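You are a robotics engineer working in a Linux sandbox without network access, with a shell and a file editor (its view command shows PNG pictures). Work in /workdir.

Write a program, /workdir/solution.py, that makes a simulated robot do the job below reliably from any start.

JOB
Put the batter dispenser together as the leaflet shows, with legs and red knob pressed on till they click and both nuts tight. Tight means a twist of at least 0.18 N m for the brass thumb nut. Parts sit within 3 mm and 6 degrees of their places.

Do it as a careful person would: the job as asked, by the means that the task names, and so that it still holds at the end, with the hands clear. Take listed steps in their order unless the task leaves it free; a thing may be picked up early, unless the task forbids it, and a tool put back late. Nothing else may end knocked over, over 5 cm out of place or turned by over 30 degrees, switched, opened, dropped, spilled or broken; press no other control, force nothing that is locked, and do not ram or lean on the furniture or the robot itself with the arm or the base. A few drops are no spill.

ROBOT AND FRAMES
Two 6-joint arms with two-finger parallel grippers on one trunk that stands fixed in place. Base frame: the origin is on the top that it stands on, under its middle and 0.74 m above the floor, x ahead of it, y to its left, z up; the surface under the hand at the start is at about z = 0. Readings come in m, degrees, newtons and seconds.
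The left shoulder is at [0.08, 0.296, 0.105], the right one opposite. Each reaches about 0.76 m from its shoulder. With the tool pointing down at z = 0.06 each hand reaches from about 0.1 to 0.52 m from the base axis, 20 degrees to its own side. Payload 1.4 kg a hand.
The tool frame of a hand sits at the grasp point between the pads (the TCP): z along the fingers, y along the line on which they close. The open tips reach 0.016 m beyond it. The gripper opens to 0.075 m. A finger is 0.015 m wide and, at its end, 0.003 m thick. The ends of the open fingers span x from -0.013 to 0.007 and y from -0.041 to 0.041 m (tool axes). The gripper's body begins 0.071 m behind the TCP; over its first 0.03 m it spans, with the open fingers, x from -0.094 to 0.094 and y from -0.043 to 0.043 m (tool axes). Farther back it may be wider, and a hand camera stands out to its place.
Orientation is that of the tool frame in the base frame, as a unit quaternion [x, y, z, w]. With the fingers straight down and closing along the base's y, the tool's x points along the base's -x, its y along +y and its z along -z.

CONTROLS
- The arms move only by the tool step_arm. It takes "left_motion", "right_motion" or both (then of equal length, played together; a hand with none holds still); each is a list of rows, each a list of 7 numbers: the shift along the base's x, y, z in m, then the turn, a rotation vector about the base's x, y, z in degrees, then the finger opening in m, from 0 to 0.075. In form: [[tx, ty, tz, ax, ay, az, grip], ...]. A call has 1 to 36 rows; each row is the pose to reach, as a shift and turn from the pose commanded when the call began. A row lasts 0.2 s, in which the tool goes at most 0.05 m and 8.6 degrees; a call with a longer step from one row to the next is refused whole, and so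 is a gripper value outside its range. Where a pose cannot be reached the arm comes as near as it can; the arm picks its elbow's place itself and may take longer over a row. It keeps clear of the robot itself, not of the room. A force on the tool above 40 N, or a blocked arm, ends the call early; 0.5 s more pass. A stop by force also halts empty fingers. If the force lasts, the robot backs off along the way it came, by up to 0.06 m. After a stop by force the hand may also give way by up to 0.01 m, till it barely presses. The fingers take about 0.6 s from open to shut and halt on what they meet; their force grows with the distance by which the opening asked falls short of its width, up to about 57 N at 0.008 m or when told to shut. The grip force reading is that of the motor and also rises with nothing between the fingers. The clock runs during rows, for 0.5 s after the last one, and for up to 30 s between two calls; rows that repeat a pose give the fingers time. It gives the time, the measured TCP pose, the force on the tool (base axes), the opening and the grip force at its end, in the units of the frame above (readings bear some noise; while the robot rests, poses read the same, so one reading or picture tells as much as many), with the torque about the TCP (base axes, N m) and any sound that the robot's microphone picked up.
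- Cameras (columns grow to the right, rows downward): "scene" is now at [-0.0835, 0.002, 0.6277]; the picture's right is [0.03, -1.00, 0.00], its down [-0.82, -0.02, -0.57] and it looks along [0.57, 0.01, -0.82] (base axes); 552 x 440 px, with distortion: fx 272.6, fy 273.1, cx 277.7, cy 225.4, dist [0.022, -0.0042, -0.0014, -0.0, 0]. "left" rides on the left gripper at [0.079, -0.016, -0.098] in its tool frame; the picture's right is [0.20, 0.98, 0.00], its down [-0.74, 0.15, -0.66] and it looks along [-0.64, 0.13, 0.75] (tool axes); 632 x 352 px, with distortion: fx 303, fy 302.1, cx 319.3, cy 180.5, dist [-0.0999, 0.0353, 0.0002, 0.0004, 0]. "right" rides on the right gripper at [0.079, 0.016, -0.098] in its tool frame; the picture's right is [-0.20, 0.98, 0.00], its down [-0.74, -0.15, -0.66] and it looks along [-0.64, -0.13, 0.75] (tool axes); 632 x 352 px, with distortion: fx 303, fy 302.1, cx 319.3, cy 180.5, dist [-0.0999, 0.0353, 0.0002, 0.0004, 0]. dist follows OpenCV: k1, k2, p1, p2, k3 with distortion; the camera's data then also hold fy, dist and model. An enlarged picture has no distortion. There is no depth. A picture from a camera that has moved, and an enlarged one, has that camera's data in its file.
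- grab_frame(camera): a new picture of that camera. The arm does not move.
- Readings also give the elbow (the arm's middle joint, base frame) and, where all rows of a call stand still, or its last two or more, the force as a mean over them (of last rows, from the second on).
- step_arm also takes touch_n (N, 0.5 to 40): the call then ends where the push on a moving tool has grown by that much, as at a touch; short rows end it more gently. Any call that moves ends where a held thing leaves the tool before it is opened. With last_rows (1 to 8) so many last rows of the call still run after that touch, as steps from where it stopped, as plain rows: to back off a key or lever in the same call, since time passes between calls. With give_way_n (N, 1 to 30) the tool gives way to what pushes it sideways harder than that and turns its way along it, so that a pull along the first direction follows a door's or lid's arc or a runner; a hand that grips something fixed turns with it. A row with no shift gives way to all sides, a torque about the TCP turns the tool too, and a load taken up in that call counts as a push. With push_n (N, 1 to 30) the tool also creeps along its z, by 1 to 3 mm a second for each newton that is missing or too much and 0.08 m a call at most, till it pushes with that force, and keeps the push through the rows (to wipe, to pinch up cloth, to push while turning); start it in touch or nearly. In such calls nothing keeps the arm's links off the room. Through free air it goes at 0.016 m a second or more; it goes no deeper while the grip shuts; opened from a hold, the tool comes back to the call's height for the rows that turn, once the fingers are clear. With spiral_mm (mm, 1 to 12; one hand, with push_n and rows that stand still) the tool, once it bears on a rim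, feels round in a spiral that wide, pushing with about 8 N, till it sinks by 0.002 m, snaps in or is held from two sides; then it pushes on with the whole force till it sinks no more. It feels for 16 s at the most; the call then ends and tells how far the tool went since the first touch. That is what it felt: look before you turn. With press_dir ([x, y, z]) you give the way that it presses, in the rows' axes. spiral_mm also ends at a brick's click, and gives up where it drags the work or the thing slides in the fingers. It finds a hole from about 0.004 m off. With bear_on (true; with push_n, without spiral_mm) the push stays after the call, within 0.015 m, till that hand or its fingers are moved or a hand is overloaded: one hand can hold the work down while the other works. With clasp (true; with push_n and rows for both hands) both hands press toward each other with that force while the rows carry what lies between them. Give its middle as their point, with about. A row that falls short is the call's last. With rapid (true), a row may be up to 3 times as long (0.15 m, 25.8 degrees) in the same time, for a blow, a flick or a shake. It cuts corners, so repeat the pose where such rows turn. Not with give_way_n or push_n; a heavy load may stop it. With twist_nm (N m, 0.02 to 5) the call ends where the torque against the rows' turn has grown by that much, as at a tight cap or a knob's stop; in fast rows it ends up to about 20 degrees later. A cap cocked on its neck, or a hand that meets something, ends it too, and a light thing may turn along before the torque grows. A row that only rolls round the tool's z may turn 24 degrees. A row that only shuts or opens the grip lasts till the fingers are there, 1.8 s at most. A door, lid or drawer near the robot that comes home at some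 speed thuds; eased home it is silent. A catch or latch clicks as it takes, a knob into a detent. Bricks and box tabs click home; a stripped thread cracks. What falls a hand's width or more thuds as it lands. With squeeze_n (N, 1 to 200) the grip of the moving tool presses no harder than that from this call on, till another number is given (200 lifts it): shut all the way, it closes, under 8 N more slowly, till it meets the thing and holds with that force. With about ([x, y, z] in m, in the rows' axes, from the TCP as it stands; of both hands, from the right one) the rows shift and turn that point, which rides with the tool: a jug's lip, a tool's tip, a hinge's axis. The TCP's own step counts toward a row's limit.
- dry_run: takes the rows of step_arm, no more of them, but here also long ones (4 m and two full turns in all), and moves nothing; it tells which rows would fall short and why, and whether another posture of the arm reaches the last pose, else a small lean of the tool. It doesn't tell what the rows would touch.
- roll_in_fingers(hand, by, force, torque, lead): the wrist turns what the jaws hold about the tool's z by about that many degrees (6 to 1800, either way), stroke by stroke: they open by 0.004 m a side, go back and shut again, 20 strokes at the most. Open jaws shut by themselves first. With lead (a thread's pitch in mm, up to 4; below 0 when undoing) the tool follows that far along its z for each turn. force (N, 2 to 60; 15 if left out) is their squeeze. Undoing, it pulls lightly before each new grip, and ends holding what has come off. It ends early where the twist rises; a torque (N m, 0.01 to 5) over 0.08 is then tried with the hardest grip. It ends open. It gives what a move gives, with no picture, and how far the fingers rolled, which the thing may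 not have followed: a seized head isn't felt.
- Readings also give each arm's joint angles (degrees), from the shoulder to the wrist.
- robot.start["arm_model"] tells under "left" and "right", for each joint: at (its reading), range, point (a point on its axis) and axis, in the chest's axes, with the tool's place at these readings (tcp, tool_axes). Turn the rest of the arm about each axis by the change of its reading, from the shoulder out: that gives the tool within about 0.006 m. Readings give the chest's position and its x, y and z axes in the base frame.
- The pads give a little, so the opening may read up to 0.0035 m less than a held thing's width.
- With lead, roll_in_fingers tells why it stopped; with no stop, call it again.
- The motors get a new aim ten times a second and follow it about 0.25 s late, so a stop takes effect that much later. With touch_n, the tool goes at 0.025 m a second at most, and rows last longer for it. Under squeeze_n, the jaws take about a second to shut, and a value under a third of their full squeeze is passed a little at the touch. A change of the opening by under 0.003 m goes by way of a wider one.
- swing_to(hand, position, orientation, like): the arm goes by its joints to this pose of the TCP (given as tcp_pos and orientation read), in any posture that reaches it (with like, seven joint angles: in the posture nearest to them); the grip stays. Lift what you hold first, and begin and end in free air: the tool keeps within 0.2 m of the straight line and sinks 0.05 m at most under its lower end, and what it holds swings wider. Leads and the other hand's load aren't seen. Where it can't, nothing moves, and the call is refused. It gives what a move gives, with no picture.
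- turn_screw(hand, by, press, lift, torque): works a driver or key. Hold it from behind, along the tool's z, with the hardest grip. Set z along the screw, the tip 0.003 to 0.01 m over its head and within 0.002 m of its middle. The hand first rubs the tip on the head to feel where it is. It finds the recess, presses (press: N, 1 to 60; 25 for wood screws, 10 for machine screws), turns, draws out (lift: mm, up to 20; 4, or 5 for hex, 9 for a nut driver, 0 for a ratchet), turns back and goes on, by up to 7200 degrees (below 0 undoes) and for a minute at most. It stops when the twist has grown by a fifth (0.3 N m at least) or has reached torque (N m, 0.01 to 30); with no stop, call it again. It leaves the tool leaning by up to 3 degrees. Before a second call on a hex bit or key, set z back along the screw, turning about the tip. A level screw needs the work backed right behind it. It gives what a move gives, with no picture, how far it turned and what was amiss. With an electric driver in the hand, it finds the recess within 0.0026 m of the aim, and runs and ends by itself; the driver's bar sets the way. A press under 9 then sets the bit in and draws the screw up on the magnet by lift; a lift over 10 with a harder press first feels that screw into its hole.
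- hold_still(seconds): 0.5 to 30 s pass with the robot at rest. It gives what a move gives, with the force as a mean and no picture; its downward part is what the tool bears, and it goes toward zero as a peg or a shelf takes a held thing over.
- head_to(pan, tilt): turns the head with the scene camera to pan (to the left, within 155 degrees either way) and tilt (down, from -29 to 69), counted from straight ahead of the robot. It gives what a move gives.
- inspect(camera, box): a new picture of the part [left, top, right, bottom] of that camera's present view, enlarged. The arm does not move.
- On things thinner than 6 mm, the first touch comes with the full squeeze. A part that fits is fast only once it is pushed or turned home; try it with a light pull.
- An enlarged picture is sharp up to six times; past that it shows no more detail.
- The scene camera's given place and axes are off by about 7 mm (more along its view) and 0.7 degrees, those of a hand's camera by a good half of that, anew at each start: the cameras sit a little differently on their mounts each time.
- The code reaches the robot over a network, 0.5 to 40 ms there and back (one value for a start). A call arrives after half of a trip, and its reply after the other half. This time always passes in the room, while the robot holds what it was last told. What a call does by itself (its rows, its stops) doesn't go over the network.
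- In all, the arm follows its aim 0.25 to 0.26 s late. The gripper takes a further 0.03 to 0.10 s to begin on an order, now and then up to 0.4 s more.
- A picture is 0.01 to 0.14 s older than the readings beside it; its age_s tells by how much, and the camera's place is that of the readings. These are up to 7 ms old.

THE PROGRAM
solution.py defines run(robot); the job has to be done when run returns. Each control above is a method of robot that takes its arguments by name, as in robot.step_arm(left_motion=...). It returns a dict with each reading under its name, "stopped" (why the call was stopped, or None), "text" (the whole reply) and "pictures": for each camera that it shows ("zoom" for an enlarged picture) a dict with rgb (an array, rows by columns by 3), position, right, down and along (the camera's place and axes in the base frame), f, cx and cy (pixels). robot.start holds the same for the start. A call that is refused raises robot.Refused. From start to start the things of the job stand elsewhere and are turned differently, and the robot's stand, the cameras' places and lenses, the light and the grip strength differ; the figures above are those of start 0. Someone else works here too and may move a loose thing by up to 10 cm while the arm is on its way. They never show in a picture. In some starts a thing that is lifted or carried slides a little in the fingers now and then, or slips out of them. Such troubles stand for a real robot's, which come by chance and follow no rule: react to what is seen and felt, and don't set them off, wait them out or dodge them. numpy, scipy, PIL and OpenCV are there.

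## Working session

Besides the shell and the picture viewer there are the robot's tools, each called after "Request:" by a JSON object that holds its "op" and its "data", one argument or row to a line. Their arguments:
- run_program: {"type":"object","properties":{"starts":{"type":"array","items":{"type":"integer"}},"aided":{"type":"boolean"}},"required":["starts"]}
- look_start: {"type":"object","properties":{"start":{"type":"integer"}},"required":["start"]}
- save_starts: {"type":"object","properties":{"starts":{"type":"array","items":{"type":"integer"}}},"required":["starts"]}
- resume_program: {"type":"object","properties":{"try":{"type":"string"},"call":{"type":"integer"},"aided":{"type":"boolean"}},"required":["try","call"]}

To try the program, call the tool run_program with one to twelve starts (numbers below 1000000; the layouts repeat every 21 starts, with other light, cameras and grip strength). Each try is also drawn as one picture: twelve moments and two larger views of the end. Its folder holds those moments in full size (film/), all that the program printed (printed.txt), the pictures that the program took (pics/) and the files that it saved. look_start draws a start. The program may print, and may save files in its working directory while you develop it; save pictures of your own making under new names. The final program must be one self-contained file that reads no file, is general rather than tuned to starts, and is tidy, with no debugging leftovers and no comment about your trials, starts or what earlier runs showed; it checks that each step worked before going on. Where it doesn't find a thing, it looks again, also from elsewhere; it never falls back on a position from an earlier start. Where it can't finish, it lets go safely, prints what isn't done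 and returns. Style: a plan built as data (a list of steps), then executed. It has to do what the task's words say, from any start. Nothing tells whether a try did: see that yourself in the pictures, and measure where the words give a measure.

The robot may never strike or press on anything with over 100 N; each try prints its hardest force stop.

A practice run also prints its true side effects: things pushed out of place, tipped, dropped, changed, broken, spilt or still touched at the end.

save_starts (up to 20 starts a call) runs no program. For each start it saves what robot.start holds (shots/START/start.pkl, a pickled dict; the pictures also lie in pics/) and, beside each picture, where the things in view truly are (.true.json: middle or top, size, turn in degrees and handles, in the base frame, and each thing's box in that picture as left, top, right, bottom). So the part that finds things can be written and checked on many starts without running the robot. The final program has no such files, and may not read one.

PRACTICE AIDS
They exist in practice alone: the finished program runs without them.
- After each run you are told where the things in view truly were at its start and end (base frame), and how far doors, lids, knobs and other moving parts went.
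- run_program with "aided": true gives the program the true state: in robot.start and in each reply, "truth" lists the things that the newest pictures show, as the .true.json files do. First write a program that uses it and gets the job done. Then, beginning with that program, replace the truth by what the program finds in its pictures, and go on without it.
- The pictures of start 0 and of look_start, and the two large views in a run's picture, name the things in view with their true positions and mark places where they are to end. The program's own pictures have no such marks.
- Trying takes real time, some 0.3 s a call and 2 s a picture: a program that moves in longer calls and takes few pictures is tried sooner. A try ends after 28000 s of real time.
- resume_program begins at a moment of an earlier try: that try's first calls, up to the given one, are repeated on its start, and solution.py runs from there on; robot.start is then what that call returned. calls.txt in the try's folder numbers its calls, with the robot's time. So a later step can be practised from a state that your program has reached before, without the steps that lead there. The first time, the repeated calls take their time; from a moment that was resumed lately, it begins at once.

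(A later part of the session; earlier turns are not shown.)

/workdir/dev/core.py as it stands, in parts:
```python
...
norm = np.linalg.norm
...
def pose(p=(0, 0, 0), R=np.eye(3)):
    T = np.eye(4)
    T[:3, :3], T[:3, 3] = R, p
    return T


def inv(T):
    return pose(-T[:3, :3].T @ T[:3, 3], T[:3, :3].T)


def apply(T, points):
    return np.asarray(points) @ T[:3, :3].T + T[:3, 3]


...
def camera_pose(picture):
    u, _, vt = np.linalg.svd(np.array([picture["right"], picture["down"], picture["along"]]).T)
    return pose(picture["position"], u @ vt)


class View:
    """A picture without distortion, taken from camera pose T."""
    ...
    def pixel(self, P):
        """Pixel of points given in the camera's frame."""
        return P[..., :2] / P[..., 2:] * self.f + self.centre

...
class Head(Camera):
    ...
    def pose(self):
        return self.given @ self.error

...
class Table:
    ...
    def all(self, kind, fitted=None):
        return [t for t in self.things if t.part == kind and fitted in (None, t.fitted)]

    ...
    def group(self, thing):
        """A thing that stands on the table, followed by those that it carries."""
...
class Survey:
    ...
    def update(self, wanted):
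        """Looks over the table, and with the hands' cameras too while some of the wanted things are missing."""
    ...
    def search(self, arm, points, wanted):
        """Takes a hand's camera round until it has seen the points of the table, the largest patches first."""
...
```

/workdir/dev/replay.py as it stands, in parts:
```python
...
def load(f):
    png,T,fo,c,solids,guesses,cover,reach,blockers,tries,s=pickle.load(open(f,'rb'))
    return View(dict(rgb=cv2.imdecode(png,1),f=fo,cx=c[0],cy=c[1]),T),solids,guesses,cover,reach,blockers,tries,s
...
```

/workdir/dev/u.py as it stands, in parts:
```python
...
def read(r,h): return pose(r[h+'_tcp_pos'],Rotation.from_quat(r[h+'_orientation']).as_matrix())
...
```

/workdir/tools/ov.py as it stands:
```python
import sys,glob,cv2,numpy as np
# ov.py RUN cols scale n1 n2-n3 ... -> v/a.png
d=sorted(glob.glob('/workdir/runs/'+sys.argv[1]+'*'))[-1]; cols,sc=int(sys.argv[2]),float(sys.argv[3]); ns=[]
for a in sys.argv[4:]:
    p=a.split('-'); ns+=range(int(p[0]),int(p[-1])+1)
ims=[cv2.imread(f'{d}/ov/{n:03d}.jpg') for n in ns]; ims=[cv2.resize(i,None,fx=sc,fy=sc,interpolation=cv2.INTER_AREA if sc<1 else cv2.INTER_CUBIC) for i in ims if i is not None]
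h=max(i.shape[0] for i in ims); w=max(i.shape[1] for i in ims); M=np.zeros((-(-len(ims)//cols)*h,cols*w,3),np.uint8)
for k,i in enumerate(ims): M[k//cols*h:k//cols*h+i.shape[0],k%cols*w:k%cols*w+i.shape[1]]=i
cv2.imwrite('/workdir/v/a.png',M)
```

```bash
cd /workdir && sed -n '/\[144 234s\] put by/,$p' runs/046_start6/log.txt | cut -c1-170 | head -50; echo; sed -n '/\[173 328s\] PUTBY/,/\[182 349s\] HOLD/p' runs/046_start4/log.txt | cut -c1-170; echo; grep -E "DROPPED|TRUTH|lean|SETBACK|HOLD|MISS|PUTBY|put by|see" runs/046_start12/log.txt | awk '/TRUTH/{c++} c>0' | grep -v "LEAN 0.[012]" | cut -c1-150 | head -70
```

```text
[144 234s] put by True (475 -138 -0)
[146 234s]    see 071 scene 2solids 0.68 639 (42.1 -14.7 -0.9 -0.3 0.2 -0.0)
[147 234s]    see 072 scene funnel 0.61 486 (1.8 6.0 -2.0 0.0 -0.1 -29.7)
[148 234s] HOLD funnel 0.94 right 60 [0, 0] (471 -140 0)
[152 250s]    see 073 right 8solids 0.53 501 (-2.8 -0.2 -5.7 -0.8 -0.4 -1.8)
[154 254s]    see 074 right 8solids 0.57 503 (-0.4 0.7 0.2 -0.1 0.1 0.0)
[157 257s]    see 075 right 8solids 0.24 493 (-5.3 -0.2 0.1 0.2 -0.7 -0.2)
[157 257s] MISS funnel
[157 257s] SETBACK the funnel is not where it was
[159 257s]    see 076 scene 2solids 0.65 667 (43.6 -3.6 -1.5 -0.4 -0.3 -0.0)
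[160 257s]    see 077 scene funnel 0.67 558 (0.5 5.1 -1.2 0.1 -0.1 -27.2)
[160 257s] HOLD funnel 0.94 right 60 [0, 0] (460 -131 0)
[163 265s]    see 078 right 8solids 0.50 566 (-3.6 -0.2 -5.6 -0.7 -0.1 -1.3)
[165 270s]    see 079 right 8solids 0.54 509 (-2.6 1.5 0.5 -0.1 -0.1 -0.0)
[168 273s]    see 080 right 8solids 0.17 619 (1.7 1.7 0.9 -0.2 -0.1 1.0)
[168 273s] MISS funnel
[168 273s] SETBACK the funnel is not where it was

[173 328s] PUTBY funnel
[173 328s] HOLD funnel 1.12 right 28 [0, 0] (552 -127 -0)
[177 344s]    see 086 right 8solids 0.34 478 (-9.0 -4.4 -0.8 0.2 -2.6 -0.8)
[179 349s]    see 087 right 8solids 0.29 810 (-0.6 1.7 4.5 -0.2 0.4 -0.5)
[179 349s] MISS funnel
[179 349s] SETBACK the funnel is not where it was
[181 349s]    see 088 scene 2solids 0.42 532 (39.5 -25.3 -0.3 0.1 0.3 0.0)
[182 349s]    lean 089 scene funnel LEAN 0.62 (488 -142 57) 14 -171 15s TRUE ([0.475, -0.15, 0.07], 15, -171.0)
[182 349s] PUTBY funnel
[182 349s] HOLD funnel 1.14 right 28 [0, 0] (545 -126 -0)

[80 113s] TRUTH ([0.38, -0.093, 0.038], 49, -62.0)
[82 113s]    see 038 scene 1solids 0.77 496 (33.5 -27.5 -3.7 0.1 -0.3 -0.0)
[83 113s]    see 039 scene funnel 0.16 553 (-0.8 -0.9 -2.2 0.1 0.5 -37.7)
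[83 113s] MISS nut
[83 113s] SETBACK the nut is not where it was
[116 263s]    lean 059 scene funnel LEAN 0.40 (581 -321 32) 38 -2 22s TRUE ([0.38, -0.093, 0.038], 49, -62.0)
[117 263s]    lean 060 scene funnel LEAN 0.39 (581 -319 32) 38 -2 23s TRUE ([0.38, -0.093, 0.038], 49, -62.0)
[119 263s]    lean 062 scene funnel LEAN 0.34 (512 -197 86) 38 -163 16s TRUE ([0.38, -0.093, 0.038], 49, -62.0)
[123 263s]    lean 065 scene funnel LEAN 0.35 (568 -587 87) 90 144 15s TRUE ([0.38, -0.093, 0.038], 49, -62.0)
[125 263s]    lean 067 scene funnel LEAN 0.39 (581 -334 32) 38 -2 17s TRUE ([0.38, -0.093, 0.038], 49, -62.0)
[126 263s]    lean 068 scene funnel LEAN 0.34 (524 -296 77) 38 123 18s TRUE ([0.38, -0.093, 0.038], 49, -62.0)
[127 263s]    lean 069 scene funnel LEAN 0.36 (570 -360 40) 38 -53 15s TRUE ([0.38, -0.093, 0.038], 49, -62.0)
[155 449s]    lean 086 left funnel LEAN 0.34 (91 717 80) 22 -127 11s TRUE ([0.38, -0.093, 0.038], 49, -62.0)
[166 503s]    lean 091 left funnel LEAN 0.30 (137 672 98) 75 66 10s TRUE ([0.38, -0.093, 0.038], 49, -62.0)
[192 610s]    lean 107 left funnel LEAN 0.30 (446 686 79) 104 -175 10s TRUE ([0.38, -0.093, 0.038], 49, -62.0)
[210 701s]    lean 120 right funnel LEAN 0.31 (194 -455 66) 26 5 18s TRUE ([0.38, -0.093, 0.038], 49, -62.0)
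[214 701s]    lean 124 right funnel LEAN 0.38 (268 -524 76) 26 36 13s TRUE ([0.38, -0.093, 0.038], 49, -62.0)
[227 809s]    lean 133 right funnel LEAN 0.55 (374 -90 37) 48 -63 16s TRUE ([0.38, -0.093, 0.038], 49, -62.0)
[228 838s] PUTBY funnel
[228 838s] HOLD funnel 1.02 left 49 [0, 0] (304 -59 6)
[232 844s]    see 134 left 7solids 0.64 491 (4.8 0.7 -0.6 -1.6 0.2 1.0)
[234 848s]    see 135 left 7solids 0.61 541 (1.4 0.4 0.8 0.0 -0.3 0.1)
[237 851s]    see 136 left 7solids 0.59 579 (-0.0 0.3 -0.3 -0.3 -0.1 -0.1)
[240 854s]    see 137 left 7solids 0.59 597 (-0.3 -0.3 -0.4 -0.3 -0.0 -0.2)
[244 859s]    see 138 scene nut 0.60 25 (10.5 -8.8 0.9 0.0 0.0 -0.0)
[244 859s]    see 139 scene nut on its head 0.46 39 (12.5 -9.0 1.1 -0.0 -0.0 0.0)
[244 859s]    see 140 scene nut on its rim 0.39 74 (-4.5 -10.3 0.6 0.0 0.0 90.7)
[245 859s]    see 141 scene nut 0.59 25 (8.1 -6.2 0.7 -0.0 -0.0 0.0)
[245 859s]    see 142 scene nut on its head 0.19 57 (6.2 -6.0 0.6 0.0 0.0 0.0)
[245 859s]    see 143 scene nut on its rim 0.44 39 (4.2 2.5 0.4 -0.0 0.0 -89.2)
[246 859s]    see 144 scene nut 0.58 25 (8.1 -8.6 0.7 -0.0 0.0 -0.0)
[246 859s]    see 145 scene nut on its head 0.44 39 (10.2 -8.8 0.9 -0.0 0.0 -0.0)
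[246 859s]    see 146 scene nut on its rim 0.33 76 (-5.6 -9.4 0.2 -0.0 -0.0 79.9)
[247 859s]    see 147 scene nut 0.57 25 (5.8 -3.8 0.5 -0.0 -0.0 -0.0)
[247 859s]    see 148 scene nut on its head 0.45 39 (7.9 -3.9 0.7 -0.0 -0.0 0.0)
[247 859s]    see 149 scene nut on its rim 0.37 37 (2.3 6.3 0.2 -0.0 0.0 -98.7)
[248 859s]    see 150 scene nut 0.61 25 (5.8 -6.3 0.5 -0.0 -0.0 0.0)
[248 859s]    see 151 scene nut on its head 0.20 54 (4.3 -6.1 0.4 0.0 0.0 -0.0)
[248 859s]    see 152 scene nut on its rim 0.45 38 (2.0 2.4 0.2 -0.0 0.0 -89.4)
[250 873s]    see 153 left 1solids 0.00 7 (0.0 0.0 0.0 0.0 0.0 0.0)
[251 873s]    see 154 scene 1solids 0.69 441 (0.2 -0.4 -0.6 0.0 -0.2 -0.0)
[251 873s]    see 155 scene funnel 0.51 594 (-8.5 -2.5 -8.0 -1.1 2.4 1.3)
[253 879s] SETBACK stopped in row 4 (left hand): the arm was blocked; the commanded pose is now the measured one
[256 884s] MISS nut
[256 884s] SETBACK the nut is not where it was
[257 884s]    see 156 scene nut 0.65 66 (3.4 -1.1 -0.6 0.0 0.0 -0.0)
[257 884s]    see 157 scene nut on its head 0.41 114 (5.5 -1.3 -0.3 0.0 0.0 -0.0)
[257 884s]    see 158 scene nut on its rim 0.41 69 (-2.0 1.6 -0.2 -0.0 0.0 -99.8)
[259 889s]    see 159 left 1solids 0.00 0 (0.0 0.0 0.0 0.0 0.0 0.0)
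[260 889s]    see 160 scene 1solids 0.75 375 (-6.0 14.5 -2.6 0.2 -0.0 0.0)
[260 889s]    see 161 scene funnel 0.20 175 (4.9 -12.8 6.7 -3.1 -1.0 -2.8)
[260 889s]    see 162 scene funnel 0.10 312 (1.7 2.9 -1.2 -1.7 -0.7 0.1)
[260 889s]    see 163 scene funnel 0.10 306 (1.7 -5.3 2.7 -1.9 -0.1 -2.4)
[260 889s]    see 164 scene funnel 0.35 213 (-1.0 -18.2 2.6 -3.2 -1.1 2.3)
[260 889s]    see 165 scene funnel 0.14 329 (-2.7 6.6 2.9 3.0 0.4 -0.4)
[260 889s]    see 166 scene funnel 0.35 232 (-1.5 -15.0 0.6 -5.5 -1.4 0.8)
[260 889s] SETBACK the funnel is not seen in the hand
[261 895s] SETBACK stopped in row 3 (left hand): the arm was blocked; the commanded pose is now the measured one
[264 899s]    see 167 left 1solids 0.00 0 (0.0 0.0 0.0 0.0 0.0 0.0)
[265 899s]    see 168 scene 1solids 0.75 494 (-6.0 14.5 -2.7 0.2 -0.1 0.0)
[265 899s]    see 169 scene funnel 0.39 450 (-5.8 -15.8 -2.3 -0.7 -1.3 -0.7)
[265 899s]    see 170 scene funnel 0.38 449 (-3.3 -18.0 5.8 -0.4 -1.0 -0.3)
[265 899s]    see 171 scene funnel 0.29 523 (-5.6 -17.1 1.5 -0.5 -0.9 0.8)
[265 899s]    see 172 scene funnel 0.28 429 (-9.2 -9.9 -1.1 1.2 -2.5 -2.7)
[265 899s]    see 173 scene funnel 0.15 559 (-4.5 -9.1 -2.3 -2.6 -1.7 -0.4)
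[265 899s]    see 174 scene funnel 0.22 439 (-6.9 -8.0 -2.1 0.9 0.1 0.7)
[266 906s] SETBACK stopped in row 10 (left hand): the arm was blocked; the commanded pose is now the measured one
[271 913s]    see 175 left 1solids 0.00 1 (0.0 0.0 0.0 0.0 0.0 0.0)
[272 913s]    see 176 scene 1solids 0.73 505 (-7.6 20.7 -2.9 0.1 -0.1 0.1)
[272 913s]    see 177 scene funnel 0.36 430 (-4.1 -13.0 0.9 2.8 -0.7 -0.2)
```

```bash
cd /workdir && cat src/40_robot.py src/75_calibrate.py
```

```text
# ---------------------------------------------------------------- the robot

OPEN = 0.075
ROW_SHIFT, ROW_TURN, ROWS_PER_CALL = 0.04, 8.0, 36
JOINT_WEIGHT = np.array([1, 1, 0.8, 0.5, 0.4, 0.25])
JOINT_STIFFNESS = np.radians([80, 80, 80, 10, 10, 10])  # N m per degree


class Camera:
    """Takes enlarged pictures round a point."""

    def __init__(self, rig, name):
        self.rig, self.name = rig, name
        self.lens = rig.state["pictures"][name]
        self.size = np.array(self.lens["rgb"].shape[1::-1])

    def spot(self, point):
        """Pixel of a point in the full picture, and its depth."""
        c = apply(inv(self.pose()), point)
        depth = max(c[2], 0.01)
        ray = c[:2] / depth
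        squared = min(ray @ ray, 1.5)
        k1, k2 = self.lens.get("dist", (0, 0))[:2]
        centre = np.array([self.lens["cx"], self.lens["cy"]])
        return centre + ray * (1 + k1 * squared + k2 * squared ** 2) * self.lens["f"], depth

    def look(self, point, width):
        """A view that is at least `width` wide and high at the point."""
        uv, depth = self.spot(point)
        half = self.size / 2 * np.clip(width * self.lens["f"] / depth / self.size.min(), 1 / 6, 1)
        uv = np.clip(uv, half, self.size - half)
        frame = [int(round(v)) for v in np.r_[uv - half, uv + half]]
        picture = self.rig.call("inspect", camera=self.name, box=frame)["pictures"]["zoom"]
        self.note(camera_pose(picture))
        return View(picture, self.pose())

    def whole(self):
        return Camera.look(self, apply(self.pose(), UP), 9)


class Head(Camera):
    """The scene camera; `error` leads from its given pose to its true one."""

    def __init__(self, rig):
        super().__init__(rig, "scene")
        self.given, self.error, self.pan = camera_pose(self.lens), pose(), None

    def pose(self):
        return self.given @ self.error

    def note(self, given):
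        self.given = given

    def turn(self, pan):
        """Turns the head and returns its whole view."""
        if pan != self.pan:
            self.rig.call("head_to", pan=float(pan), tilt=56.0)
            self.pan = pan
        return self.whole()

    def look(self, point, width):
        uv, depth = self.spot(point)
        if min(*uv, *(self.size - uv)) < min(0.4 * width * self.lens["f"] / depth, 60):
            self.turn(35 * np.sign(point[1]) * (abs(point[1]) > 0.25))
        return super().look(point, width)


class Arm(Camera):
    """An arm with its hand camera. Its true pose is that of the read joint angles plus constant
    offsets, shifted as a whole; `error` holds these nine numbers, `local` what they miss just here."""

    def __init__(self, rig, name, side):
        super().__init__(rig, name)
        self.side, self.error, self.local = side, np.zeros(9), pose()
        self.read = self.aim = self.reading()
        self.given_mount = self.mount = inv(self.read) @ camera_pose(self.lens)
        self.opening, self.held, self.grip = OPEN, None, None
        self.records, self.barred, self.trail, self.balked = [], [], [], False

    def value(self, name):
        return self.rig.state[f"{self.name}_{name}"]

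    def reading(self):
        return pose(self.value("tcp_pos"), Rotation.from_quat(self.value("orientation")).as_matrix())

    def note(self, given):
        self.read = given @ inv(self.given_mount)

    def q(self):
        return joints(self.side, self.read)

    def frames(self, q, error=None):
        error = self.error if error is None else error
        shift = self.local @ pose(error[6:])
        return [shift @ T for T in chain(self.side, q + error[:6])]

    def tool(self):
        return self.frames(self.q())[3]

    def aimed(self):
        return self.frames(joints(self.side, self.aim))[3]

    def pose(self):
        return self.tool() @ self.mount

    def solve(self, T):
        """Joint readings that bring the tool truly to pose T."""
        return joints(self.side, inv(self.local @ pose(self.error[6:])) @ T) - self.error[:6]

    def hand(self, opening):
        """Balls that fill the hand, in the tool's frame."""
        finger = FINGER_BALLS + [0, opening / 2, 0, 0]
        return np.vstack([finger, finger * [1, -1, 1, 1], HAND_BALLS, CAMERA_BALLS * [1, self.side, 1, 1]])

    def balls(self, q, opening):
        """Balls that fill the arm's links, and balls that fill the hand."""
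        *links, tool = self.frames(q)
        return np.vstack([*map(placed, links, LINK_BALLS)]), placed(tool, self.hand(opening))

    def blockers(self, camera):
        """What of this arm may hide things from a camera."""
        links, hand = self.balls(self.q(), self.opening)
        body = hand[2 * len(FINGER_BALLS):]
        rough = [Balls(links[:len(LINK_BALLS[0])])] if camera is self else [Balls(links), Balls(body)]
        return rough + moved(fingers(self.value("gripper_width")) + [PALM], self.tool())

    def learn(self, sight, T):
        """Refits the error to all sights so far; this one is of something known to stand at T."""
        self.records.append((self.q(), inv(self.pose()) @ sight.T, T, sight.info))
        spread = np.r_[2, 2, 2, 4, 4, 4, 0.015, 0.015, 0.015]

        def misfit(error):
            return np.array([untwist(inv(T) @ self.frames(q, error)[3] @ self.mount @ seen)
                             for q, seen, T, _ in self.records])

        weights = np.array([blurred(info, doubt(0.5, 0.15)) for *_, info in self.records])
        for _ in range(3):
            off = misfit(self.error)
            J = np.dstack([(misfit(self.error + d) - off) * 1e3 for d in np.diag(spread * 1e-3)])
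            w = weights / (1 + np.einsum("ni,nij,nj->n", off, weights, off) / 30)[:, None, None] ** 0.5
            normal = np.einsum("nia,nij,njb->ab", J, w, J) + np.eye(9)
            pull = np.einsum("nia,nij,nj->a", J, w, off) + self.error / spread
            self.error = self.error - np.linalg.solve(normal, pull) * spread

    def send(self, poses, openings=None, **options):
        """Plays poses, given as the arm reads them, as rows; tells whether a twist has ended them."""
        openings = [self.opening] * len(poses) if openings is None else openings
        for first in range(0, len(poses), ROWS_PER_CALL):
            part = list(zip(poses, openings))[first:first + ROWS_PER_CALL]
            rows = [[*map(float, between(self.aim, T)), float(opening)] for T, opening in part]
            reply = self.rig.call("step_arm", **{self.name + "_motion": rows}, **options)
            self.read, (self.aim, self.opening) = self.reading(), part[-1]
            short = next((key for key in reply if key.startswith(self.name + " hand")), None)
            why, self.balked = reply["stopped"] or short, bool(short)
            self.trail.append(self.read)
            if why:
                self.aim = self.read
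                if "torque grew" in why:
                    return True
                self.barred.append(joints(self.side, poses[-1]))
                raise Setback(why)
        return False

    def retreat(self):
        """Goes back a little the way it came: close to its own body, the robot may refuse any other."""
        far = [T for T in self.trail if norm(between(T, self.read)[:3]) > 0.03]
        self.send(line(self.aim, far[-1])[:2])

    def trust(self, q):
        """1 for joint readings far from those on the way to which the arm was once stopped, 0 at those."""
        return np.nanmin([1] + [norm((q - bad) * JOINT_WEIGHT) / 25 for bad in self.barred])

    def follow(self, qs, speed=1.0, **options):
        """Goes through joint readings that lie close together, easing in and out."""
        qs = np.array([joints(self.side, self.aim), *qs])
        if np.isnan(qs).any():
            raise Setback(f"the {self.name} arm can't reach there")
        poses = [chain(self.side, q)[3] for q in qs]
        steps = np.array([between(A, B) for A, B in zip(poses, poses[1:])])
        lengths = np.max([norm(steps[:, :3], axis=1) / ROW_SHIFT, norm(steps[:, 3:], axis=1) / ROW_TURN,
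                          abs(np.diff(qs, axis=0)).max(1) / 12], axis=0)
        way = np.r_[0, np.cumsum(lengths + 1e-9)]
        count = int(way[-1] / speed) + 3
        pace = np.minimum(np.minimum(np.arange(1, count + 1), np.arange(count, 0, -1)) / 2.5, 1)
        marks = np.cumsum(pace) / pace.sum() * way[-1]
        rows = np.array([np.interp(marks, way, column) for column in qs.T]).T
        return self.send([chain(self.side, q)[3] for q in rows], **options)

    def glide(self, T, speed=0.4, **options):
        """Moves the tool along a straight line to its true pose T."""
        return self.follow([self.solve(P) for P in line(self.aimed(), T, 0.01, 3)], speed, **options)

    def shift(self, T, speed=0.25, **options):
        """Like glide, but keeps the offset by which the soft arm now stands beside its aim."""
        return self.glide(shifted(self.aimed(), between(self.tool(), T)), speed, **options)

    def bear(self, T, force):
        """Aims so that the soft arm, kept at T by what it holds, presses that straight down with a force.
        An aim that is simply lower would press sideways as well."""
        q = self.solve(T)
        levers = [((self.frames(q + d)[3] - T) @ self.grip)[2, 3] / np.radians(0.01) for d in 0.01 * np.eye(6)]
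        self.follow(np.linspace(joints(self.side, self.aim), q - force * np.array(levers) / JOINT_STIFFNESS, 5), 0.2)

    def settle(self, T, within=1.2 * MM):
        """Corrects the aim until the tool has come to rest at T, but doesn't force it there."""
        start = self.aim
        for _ in range(5):
            off = between(self.tool(), T)
            if norm(off[:3]) < within and norm(off[3:]) < 0.5:
                break
            if norm(between(start, shifted(self.aim, off))[:3]) > 0.012 or norm(off[3:]) > 6:
                self.barred.append(self.q())
                raise Setback(f"something is in the {self.name} hand's way")
            self.send([shifted(self.aim, 0.9 * off)] * 3)

    def jaws(self, opening, **options):
        self.send([self.aim] * 2, [opening] * 2, **options)


class Rig:
    """The robot and its latest readings."""

    def __init__(self, robot):
        self.robot, self.state, self.heard = robot, dict(robot.start), ""
        self.head = Head(self)
        self.arms = [Arm(self, "left", 1), Arm(self, "right", -1)]

    def call(self, control, **arguments):
        try:
            reply = getattr(self.robot, control)(**arguments)
        except self.robot.Refused as refusal:
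            raise Setback(str(refusal))
        self.state.update(reply)
        self.heard += str(reply.get("heard", ""))
        return reply

    def clicked(self):
        return "snap" in self.heard or "click" in self.heard

    def other(self, arm):
        return self.arms[arm is self.arms[0]]


# ---------------------------------------------------------------- getting ready

def rise(arm, top=0.235):
    """Lifts the hand straight up from where it stands, leaning it outward as far as the wrist needs."""
    T, qs, tilt = arm.tool(), [], 0
    out = rz(heading(T[:3, 3] - shoulder(arm.side)))
    for z in np.arange(T[2, 3], top, 0.008):
        for tilt in np.arange(tilt, 60, 0.5):
            q = arm.solve(pose([T[0, 3], T[1, 3], z], out @ ry(-tilt) @ out.T @ T[:3, :3]))
            if slack(q) > min(4, slack(arm.q()) - 0.1):
                qs.append(q)
                break
    if qs:
        arm.follow(qs, 0.5)


def viewpoints(arm, point, swings, rolls=(0,), distances=(0.23, 0.28, 0.34, 0.42)):
    """Joint readings from which the hand camera looks past the fingertips at a point."""
    out, ray = heading(point - shoulder(arm.side)), unit([-0.45, 0.1 * arm.side, 0.89])
    for roll, swing, tilt, distance in product(rolls, swings, (8, 20, 32, 44), distances):
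        R = tool_pose(point, out + swing, tilt)[:3, :3] @ Rotation.from_rotvec(roll * ray, degrees=True).as_matrix()
        q = arm.solve(pose(point - R @ (arm.mount[:3, 3] + distance * ray), R))
        if slack(q) > 8:
            yield q


def has_view(table, arm, q, point, others=(None,)):
    """Whether an arm is in the clear at q and sees a point, wherever the other arm is."""
    other = table.rig.other(arm)
    blockers, eye = table.solids([other.held]) + FEET + other.blockers(arm), (arm.frames(q)[3] @ arm.mount)[:3, 3]
    return arm.trust(q) > 0.5 and not hidden(point + 0.02 * unit(eye - point), eye, blockers) \
        and all(table.clearance(arm, [q], OPEN, other=other)[0][0] > 0.05 for other in others)


def unlike(found, count):
    """Some of the joint readings, as unlike each other as can be."""
    chosen = found[:1]
    while len(chosen) < min(count, len(found)):
        chosen.append(max(found, key=lambda q: norm(q - np.array(chosen), axis=1).min()))
    return chosen[:1] + sorted(chosen[1:], key=lambda q: q[4])


def find_fingers(arm):
    """Finds how the camera sits on the hand from where it sees the fingers."""
    given, cover, shots = inv(arm.given_mount), carried(doubt((2.5, 2.5, 6), 0.25), arm.given_mount), []
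    for opening in (0.03, OPEN):
        arm.jaws(opening)
        view = arm.look(apply(arm.tool(), [0, 0, -0.006]), 0.06)
        view.T = pose()
        shots.append((view, fingers(arm.value("gripper_width"))))
    first = [view.locate(solids, view.depths(given, 0.006), cover, 0.012, tries=6) for view, solids in shots]
    start = max(first, key=lambda s: s.score).T
    sights = [view.refine(solids, start, given, cover) for view, solids in shots]
    found = min(s.score for s in sights) > 0.42
    if found:
        arm.mount = inv(fuse(given, cover, sights))
    return found


def calibrate(table, arm):
    """Learns an arm's error from views of the base."""
    base = table.all("base")[0]
    middle, mounted = apply(base.T, [0, 0.01, 0.01]), False
    arm.records, arm.error, over = [], np.zeros(9), middle + 0.02 * UP
    found = [q for q in viewpoints(arm, over, (0, 20, -20, 40, -40), distances=(0.23, 0.28, 0.34))
             if has_view(table, arm, q, over)]
    for q in unlike(found, 7):
        table.go(arm, q)
        mounted = mounted or find_fingers(arm)
        view = arm.look(middle, 0.3 if len(arm.records) < 2 else 0.22)
        wide = 1 / (1 + len(arm.records))
        cover = carried(doubt(3 + 20 * wide, 0.5 + 4 * wide), inv(base.T) @ view.T)
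        rolls = (0, -4, 4) if wide > 0.4 else (0,)
        guesses = [view.T @ pose(R=rz(roll)) @ inv(view.T) @ base.T for roll in rolls]
        sight = view.locate(SHAPES["base"], guesses, cover, 0.01 + 0.06 * wide, table.blockers(arm, [base]), 5)
        if sight.score > 0.45:
            arm.learn(sight, base.T)
    table.park(arm)
    view = table.rig.head.look(middle, 0.25)
    sight = view.locate(SHAPES["base"], [base.T], ON_TABLE, 0.012, table.blockers(table.rig.head, [base]))
    if sight.score < SEEN or norm(between(base.T, view.floor(sight.T)) / [7 * MM, 7 * MM, 1, 1, 1, 3]) > 1:
        arm.records = []
        raise table.miss(base)
    if not mounted or len(arm.records) < 3:
        arm.records = []
        raise Setback(f"the {arm.name} hand's camera doesn't find its fingers and the base")
```

```bash
cd /workdir && python3 tools/ov.py 046_start6 3 0.8 73-75 78-80 && cp v/a.png v/b.png && python3 tools/ov.py 046_start12 4 0.62 133-137 153-155 159-161 164
```

```text
(no output)
```

View /workdir/v/b.png

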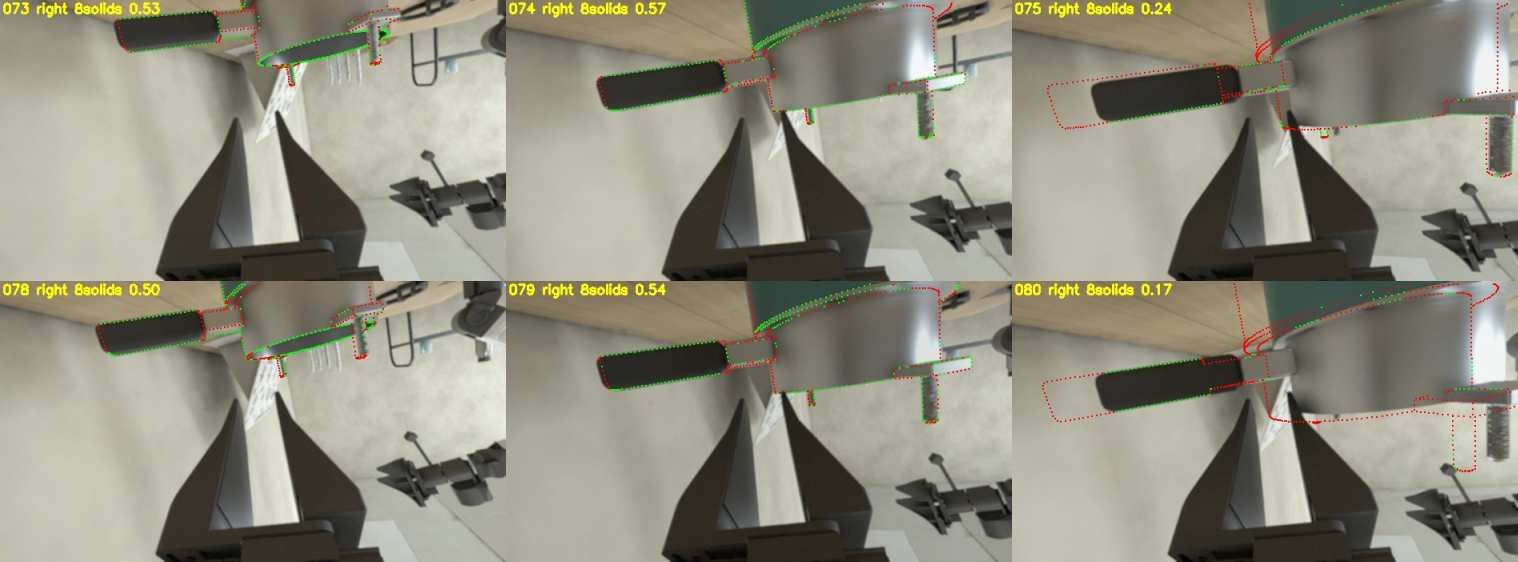

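View /workdir/v/a.png

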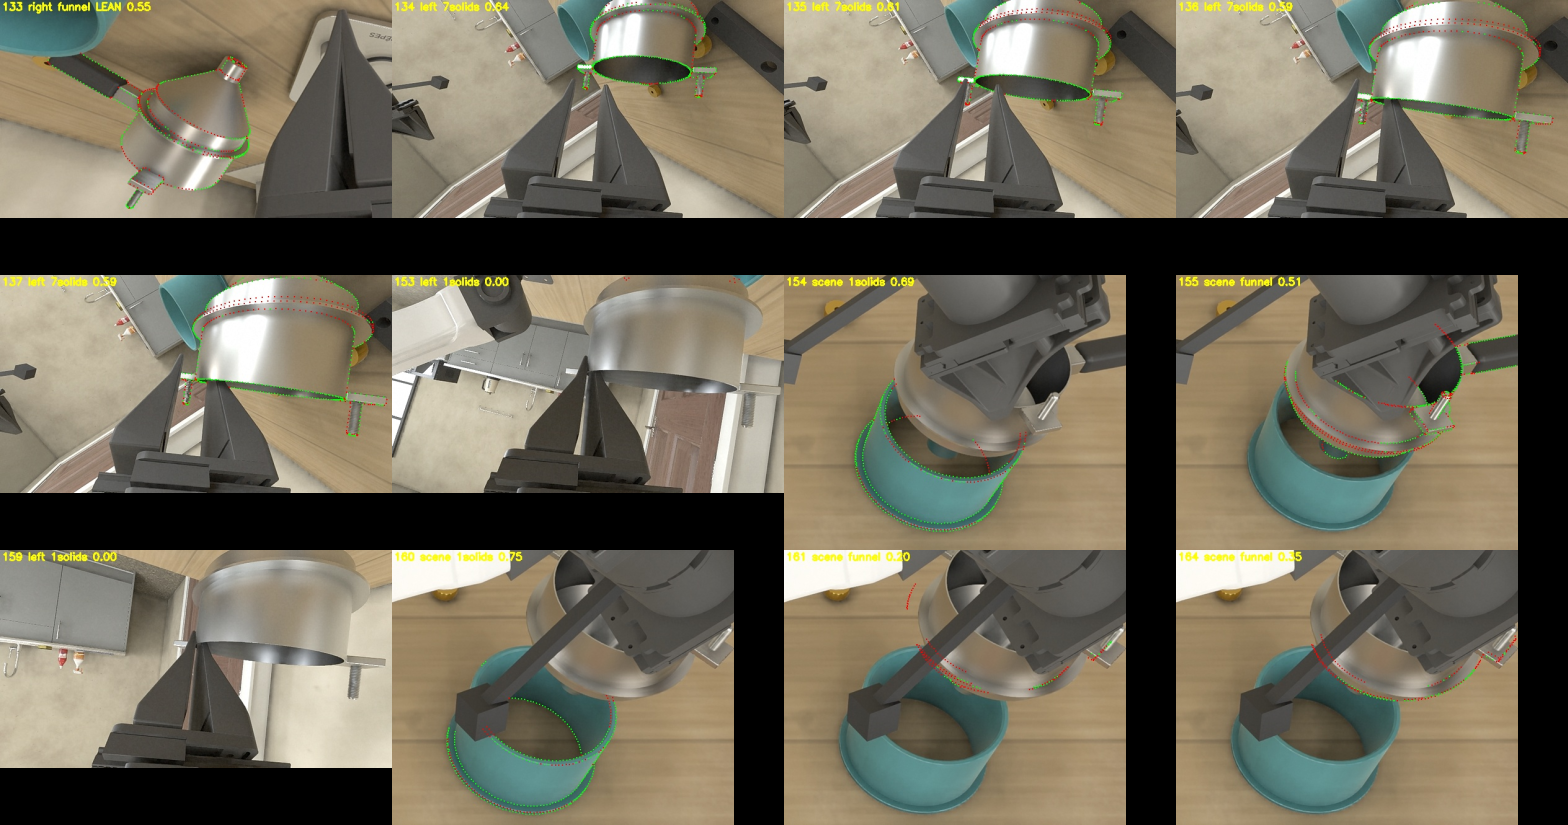

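```bash
cd /workdir && python3 tools/ov.py 046_start4 3 0.9 85-87 89-91 && grep -h "HOLD funnel" runs/03[2-9]*/log.txt runs/04[0-3]*/log.txt | awk '{print $7}' | sort -n | uniq -c; grep -c "funnel is not where" runs/03[2-9]*/printed.txt runs/04[0-5]*/printed.txt | grep -v ":0"; sed -n '/\[182 349s\] HOLD/,/\[226 415s\] MISS/p' runs/046_start4/log.txt | cut -c1-170 | head -40
```

```text
      3 28
     16 34
     17 40
      7 45
     13 49
      3 54
      5 60
[182 349s] HOLD funnel 1.14 right 28 [0, 0] (545 -126 -0)
[185 361s]    see 090 scene 1solids 0.56 354 (36.9 -25.3 -0.5 0.1 0.2 0.0)
[186 361s]    see 091 right 8solids 0.53 508 (-14.7 -0.7 7.0 -0.4 0.7 0.3)
[188 366s]    see 092 right 8solids 0.50 668 (-0.6 -1.2 0.4 -0.0 0.2 -0.1)
[191 369s]    see 093 right 8solids 0.48 781 (-1.0 0.2 1.0 0.1 0.1 -0.1)
[194 372s]    see 094 right 8solids 0.48 783 (-0.2 0.5 0.0 0.0 0.1 -0.1)
[201 382s] picked  F(-2.6 -1.5 -5.0) M(-0.11 0.02 0.02) a-r(8.5 2.8 12.6) w3.6 off (-1.0 0.0 0.1 -0.0 -0.2 0.0)
[205 392s]    see 095 left 1solids 0.75 343 (15.3 -3.4 3.9 -0.3 -1.8 0.1)
[206 392s]    see 096 right 1solids 0.79 18 (2.8 -11.1 0.1 -0.1 -0.0 -0.1)
[207 392s]    see 097 scene 1solids 0.63 477 (10.0 -2.9 -2.8 0.5 -0.2 -0.1)
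[207 392s]    see 098 left funnel 0.53 587 (-2.0 -0.7 6.0 0.5 0.2 -0.8)
[207 392s]    see 099 right funnel 0.60 630 (-0.3 -1.5 -1.2 0.1 0.1 -0.7)
[207 392s]    see 100 scene funnel 0.52 673 (-0.2 -0.9 -1.9 0.3 -0.3 0.1)
[207 392s] measured True (-3.5 14.3 99.5 3.0 2.0 -1.4)  slid (-0.2 -0.6 -1.4 0.2 0.1 1.0) local (-5.1 9.9 3.5 0.6 -0.1 0.2)
[208 398s]   mv 13 (-3.8 1.2 31.2 0.3 0.9 0.2) F(3.8 -0.1 -2.3) M(-0.06 -0.03 0.00) a-r(1.9 0.6 5.3) w3.6
[209 399s]   mv 3 (-1.0 -0.0 27.2 0.2 0.3 0.3) F(3.4 0.7 -1.2) M(-0.08 -0.05 -0.01) a-r(2.0 1.1 5.4) w3.6
[210 400s]   mv 3 (-0.8 -0.6 23.7 0.3 -0.0 0.3) F(-3.4 -0.3 -5.1) M(-0.07 -0.11 -0.02) a-r(2.6 2.2 4.9) w3.6
[211 400s]    see 101 left 1solids 0.71 267 (-0.0 0.6 0.6 0.1 -0.1 -0.0)
[212 400s]    see 102 right 1solids 0.56 25 (-0.5 1.3 -0.1 -0.0 0.0 0.0)
[213 400s]    see 103 scene 1solids 0.62 366 (8.7 -2.6 -0.9 0.3 -0.2 -0.0)
[213 400s]    see 104 left funnel 0.64 799 (0.7 0.3 0.6 -0.0 0.5 0.0)
[213 400s]    see 105 right funnel 0.63 628 (-0.5 -0.7 -0.4 0.2 -0.3 -0.2)
[213 400s]    see 106 scene funnel 0.58 842 (-0.1 -0.4 -2.0 0.4 -0.3 0.1)
[213 400s] measured True (-0.7 -1.8 22.9 0.5 0.3 0.2)  slid (0.1 -0.1 -0.2 -0.0 0.0 0.3) local (-3.6 9.5 2.8 0.7 0.1 0.3)
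[214 404s]   mv 3 (1.5 -1.2 18.6 -0.2 -0.2 -0.1) F(-3.2 -1.3 -4.6) M(0.02 -0.12 0.00) a-r(2.1 2.9 5.5) w3.6
[215 406s]   mv 3 (-0.0 0.8 16.7 -0.3 -0.1 -0.0) F(4.3 0.5 -0.4) M(-0.10 -0.01 0.05) a-r(2.4 1.6 5.6) w3.6
[216 407s]   mv 4 (0.3 1.0 8.9 -0.3 -0.1 -0.0) F(3.1 0.3 -1.4) M(-0.07 -0.05 0.05) a-r(2.0 1.4 5.7) w3.6
[216 407s] entered True -6.1
[217 408s]   mv 5 (-0.4 0.9 -0.1 -0.2 -0.3 -0.0) F(2.3 0.0 -2.5) M(-0.06 -0.07 0.02) a-r(3.3 1.5 3.7) w3.6
[218 410s]   mv 3 (-0.3 0.1 -0.5 -0.1 -0.5 0.1) F(2.0 0.7 -1.3) M(-0.07 -0.03 0.00) a-r(0.2 1.1 0.4) w3.6
[219 410s]    see 107 left 1solids 0.80 163 (-0.0 0.3 0.3 -0.0 -0.1 0.0)
[220 410s]    see 108 right 1solids 0.79 15 (-0.9 0.1 -0.1 -0.0 0.0 0.0)
[221 410s]    see 109 scene 1solids 0.70 249 (8.4 -2.4 -0.2 0.1 -0.1 -0.0)
[221 410s]    see 110 left funnel 0.71 706 (0.1 -0.1 0.6 0.1 0.4 -0.3)
[221 410s]    see 111 right funnel 0.64 620 (0.2 0.0 -0.1 0.3 -0.3 -0.1)
[221 410s]    see 112 scene funnel 0.65 704 (1.5 -1.3 -4.2 0.8 -0.6 0.1)
[221 410s] measured True (-0.3 -0.2 -0.6 0.4 -0.7 -0.1)  slid (-0.4 0.4 -0.1 -0.1 -0.1 0.4) local (-3.5 9.1 2.6 0.9 -0.1 0.4)
[224 415s]    see 113 left 1solids 0.79 164 (0.0 0.1 -0.0 -0.1 -0.1 0.0)
[225 415s]    see 114 right 1solids 0.00 0 (0.0 0.0 0.0 0.0 0.0 0.0)
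[226 415s]    see 115 scene 1solids 0.70 249 (8.3 -2.4 -0.1 0.1 -0.1 -0.0)
```

View /workdir/v/a.png

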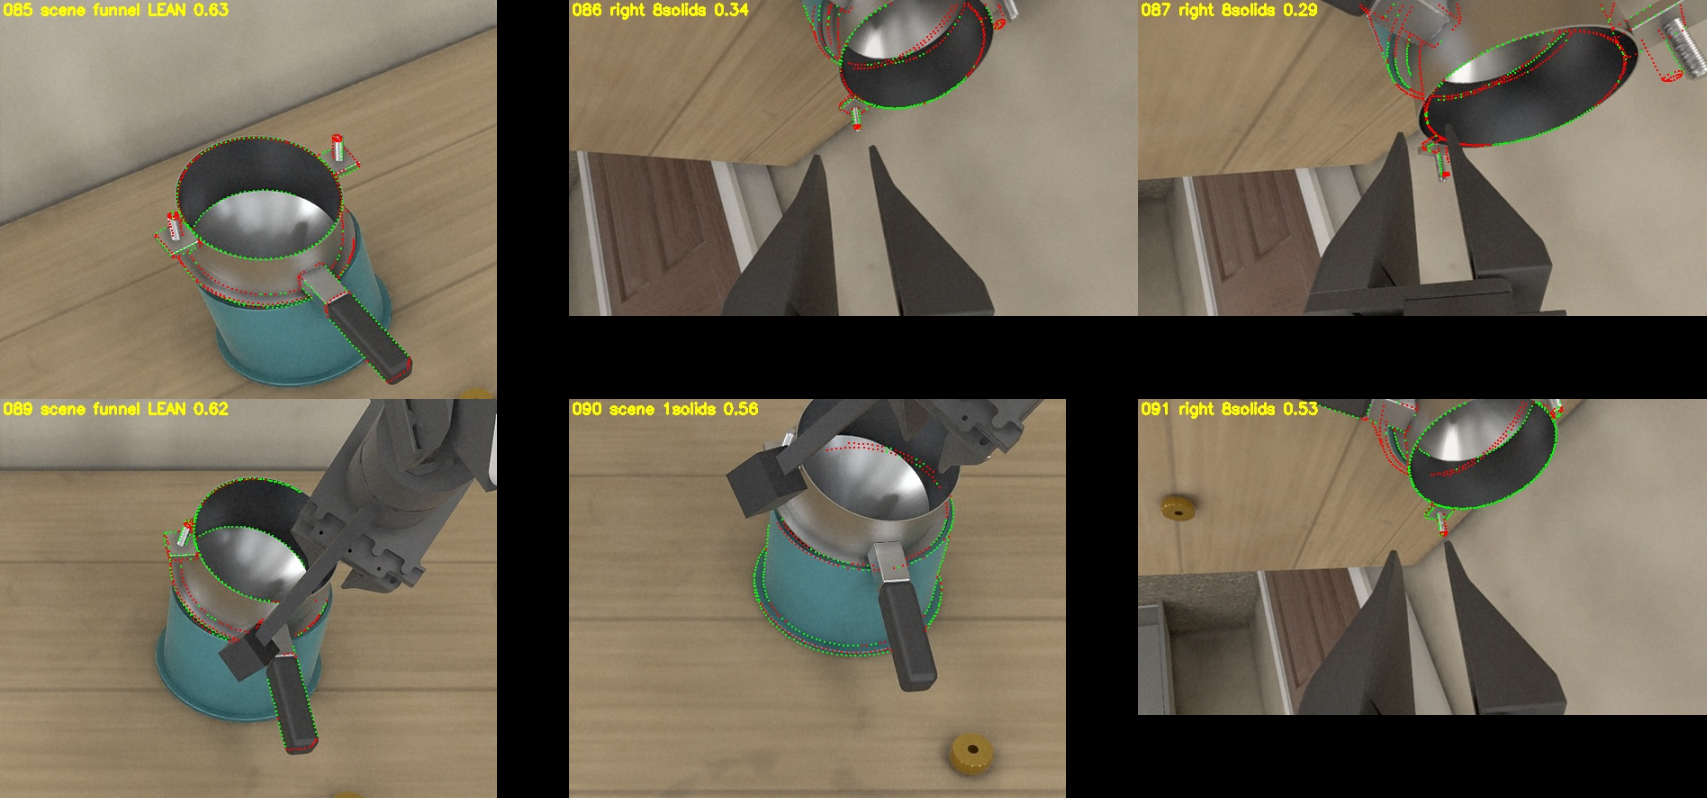

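```bash
cd /workdir && cat > dev/drops.py <<'E'
from u import *
import core, re, os
from PIL import Image
sys.modules['__main__'].__dict__.update({k:v for k,v in core.__dict__.items() if not k.startswith('__')})
def jview(f,err=pose()):
    j=json.load(open(f+'.json')); j['rgb']=np.array(Image.open(f+'.png').convert('RGB')); return View(j,camera_pose(j)@err),j
def zoom(v,point,width):
    c=apply(inv(v.T),point); uv=v.pixel(c); k=440/(width*v.f/c[2])
    M=np.array([[k,0,276-k*uv[0]],[0,k,220-k*uv[1]]]); ce=M@np.r_[v.centre,1]
    return View(dict(rgb=cv2.warpAffine(v.rgb,M,(552,440),flags=cv2.INTER_CUBIC,borderMode=cv2.BORDER_REPLICATE),f=v.f*k,cx=ce[0],cy=ce[1]),v.T)
def cases():
    for d in sorted(glob.glob('/workdir/runs/046_start*')):
        L=open(d+'/log.txt').read()
        for n,(call,tr) in enumerate(re.findall(r'\[(\d+) \d+s\] TRUTH (.*)',L)):
            ck=re.search(r'\[%s \d+s\] checkpoint (d\d)'%call,L).group(1)
            job,calls,_=pickle.load(open(f'{d}/{ck}.pkl','rb'))
            yield d.split('start')[1]+ck,d,job,calls,eval(tr)
if __name__=='__main__':
    for name,d,job,calls,tr in cases():
        f=job.table.all('funnel')[0]; r=job.table.all('rest')[0]
        print(name,calls,tr,'lost at',(f.T[:3,3]*1e3).round(),'rest',(r.T[:2,3]*1e3).round(),'dist',round(norm(f.T[:2,3]-tr[0][:2])*1e3), [os.path.basename(p) for p in sorted(glob.glob(d+'/pics/*.png'))][:0])
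E
python3 dev/drops.py; ls runs/046_start12/pics | sed -n 60,90p | tr '\n' ' '; sed -n 78,86p runs/046_start12/calls.txt
```

```text
0d0 76 ([0.415, -0.208, 0.043], 29, -122.0) lost at [ 531. -245.   81.] rest [ 540. -244.] dist 122 []
0d1 150 ([0.333, -0.198, 0.035], 56, -167.0) lost at [ 525. -250.   84.] rest [ 535. -247.] dist 199 []
0d2 223 ([0.467, -0.204, 0.067], 0, -67.0) lost at [ 518. -249.   86.] rest [ 527. -245.] dist 68 []
1d0 79 ([0.414, -0.168, 0.035], 56, -90.0) lost at [ 498. -202.   76.] rest [ 513. -200.] dist 90 []
1d2 169 ([0.357, -0.13, 0.035], 56, -121.0) lost at [ 493. -209.   88.] rest [ 495. -213.] dist 158 []
10d0 79 ([0.412, -0.312, 0.07], 0, -124.0) lost at [ 433. -263.   84.] rest [ 445. -261.] dist 53 []
10d1 102 ([0.398, -0.194, 0.035], 56, -109.0) lost at [ 420. -285.   84.] rest [ 432. -285.] dist 94 []
10d2 171 ([0.432, -0.235, 0.066], 2, -84.0) lost at [ 419. -297.   86.] rest [ 425. -294.] dist 63 []
12d0 80 ([0.38, -0.093, 0.038], 49, -62.0) lost at [ 282. -218.   87.] rest [ 294. -214.] dist 159 []
15d0 79 ([0.518, -0.483, 0.057], 101, -177.0) lost at [ 510. -372.   84.] rest [ 522. -376.] dist 111 []
17d0 77 ([0.506, -0.489, 0.07], 0, -87.0) lost at [ 502. -437.   82.] rest [ 513. -443.] dist 52 []
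17d1 102 ([0.504, -0.482, 0.07], 0, -95.0) lost at [ 501. -443.   85.] rest [ 513. -450.] dist 39 []
17d2 123 ([0.494, -0.479, 0.07], 0, -99.0) lost at [ 507. -435.   80.] rest [ 517. -443.] dist 46 []
19d0 76 ([0.449, -0.171, 0.071], 15, -77.0) lost at [ 425. -159.   83.] rest [ 435. -159.] dist 27 []
2d0 79 ([0.406, 0.031, 0.065], 56, -100.0) lost at [384.   9.  81.] rest [392.  -3.] dist 31 []
2d1 167 ([0.46, 0.074, 0.035], 56, -25.0) lost at [346. -25.  83.] rest [354. -34.] dist 151 []
2d2 236 ([0.361, -0.063, 0.07], 0, -47.0) lost at [332. -26.  80.] rest [341. -39.] dist 47 []
3d0 108 ([0.36, -0.374, 0.035], 56, -113.0) lost at [ 445. -449.   85.] rest [ 451. -448.] dist 113 []
3d1 179 ([0.441, -0.47, 0.07], 0, -95.0) lost at [ 441. -450.   82.] rest [ 449. -449.] dist 20 []
3d2 203 ([0.42, -0.462, 0.07], 0, -103.0) lost at [ 427. -427.   82.] rest [ 444. -432.] dist 35 []
4d0 81 ([0.43, -0.326, 0.035], 56, -106.0) lost at [ 501. -153.   84.] rest [ 509. -150.] dist 187 []
4d1 149 ([0.475, -0.15, 0.07], 15, -171.0) lost at [ 493. -154.   82.] rest [ 503. -151.] dist 19 []
4d2 249 ([0.489, -0.325, 0.035], 56, -131.0) lost at [ 489. -150.   85.] rest [ 497. -147.] dist 175 []
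6d0 81 ([0.472, -0.176, 0.071], 14, -93.0) lost at [ 463. -114.   78.] rest [ 480. -107.] dist 63 []
9d0 80 ([0.538, -0.257, 0.071], 13, -130.0) lost at [ 542. -269.   76.] rest [ 558. -269.] dist 13 []
054_zoom.png 055_zoom.json 055_zoom.png 058_zoom.json 058_zoom.png 060_zoom.json 060_zoom.png 063_zoom.json 063_zoom.png 065_zoom.json 065_zoom.png 068_zoom.json 068_zoom.png 070_zoom.json 070_zoom.png 073_zoom.json 073_zoom.png 074_zoom.json 074_zoom.png 077_zoom.json 077_zoom.png 078_zoom.json 078_zoom.png 080_zoom.json 080_zoom.png 084_zoom.json 084_zoom.png 087_zoom.json 087_zoom.png 097_zoom.json 097_zoom.png 78 111.5 s hold_still
79 112.7 s step_arm
80 112.7 s inspect
81 112.7 s inspect
82 112.9 s inspect
83 113.3 s inspect
84 115.9 s inspect
85 127.6 s head_to
86 127.6 s inspect
```

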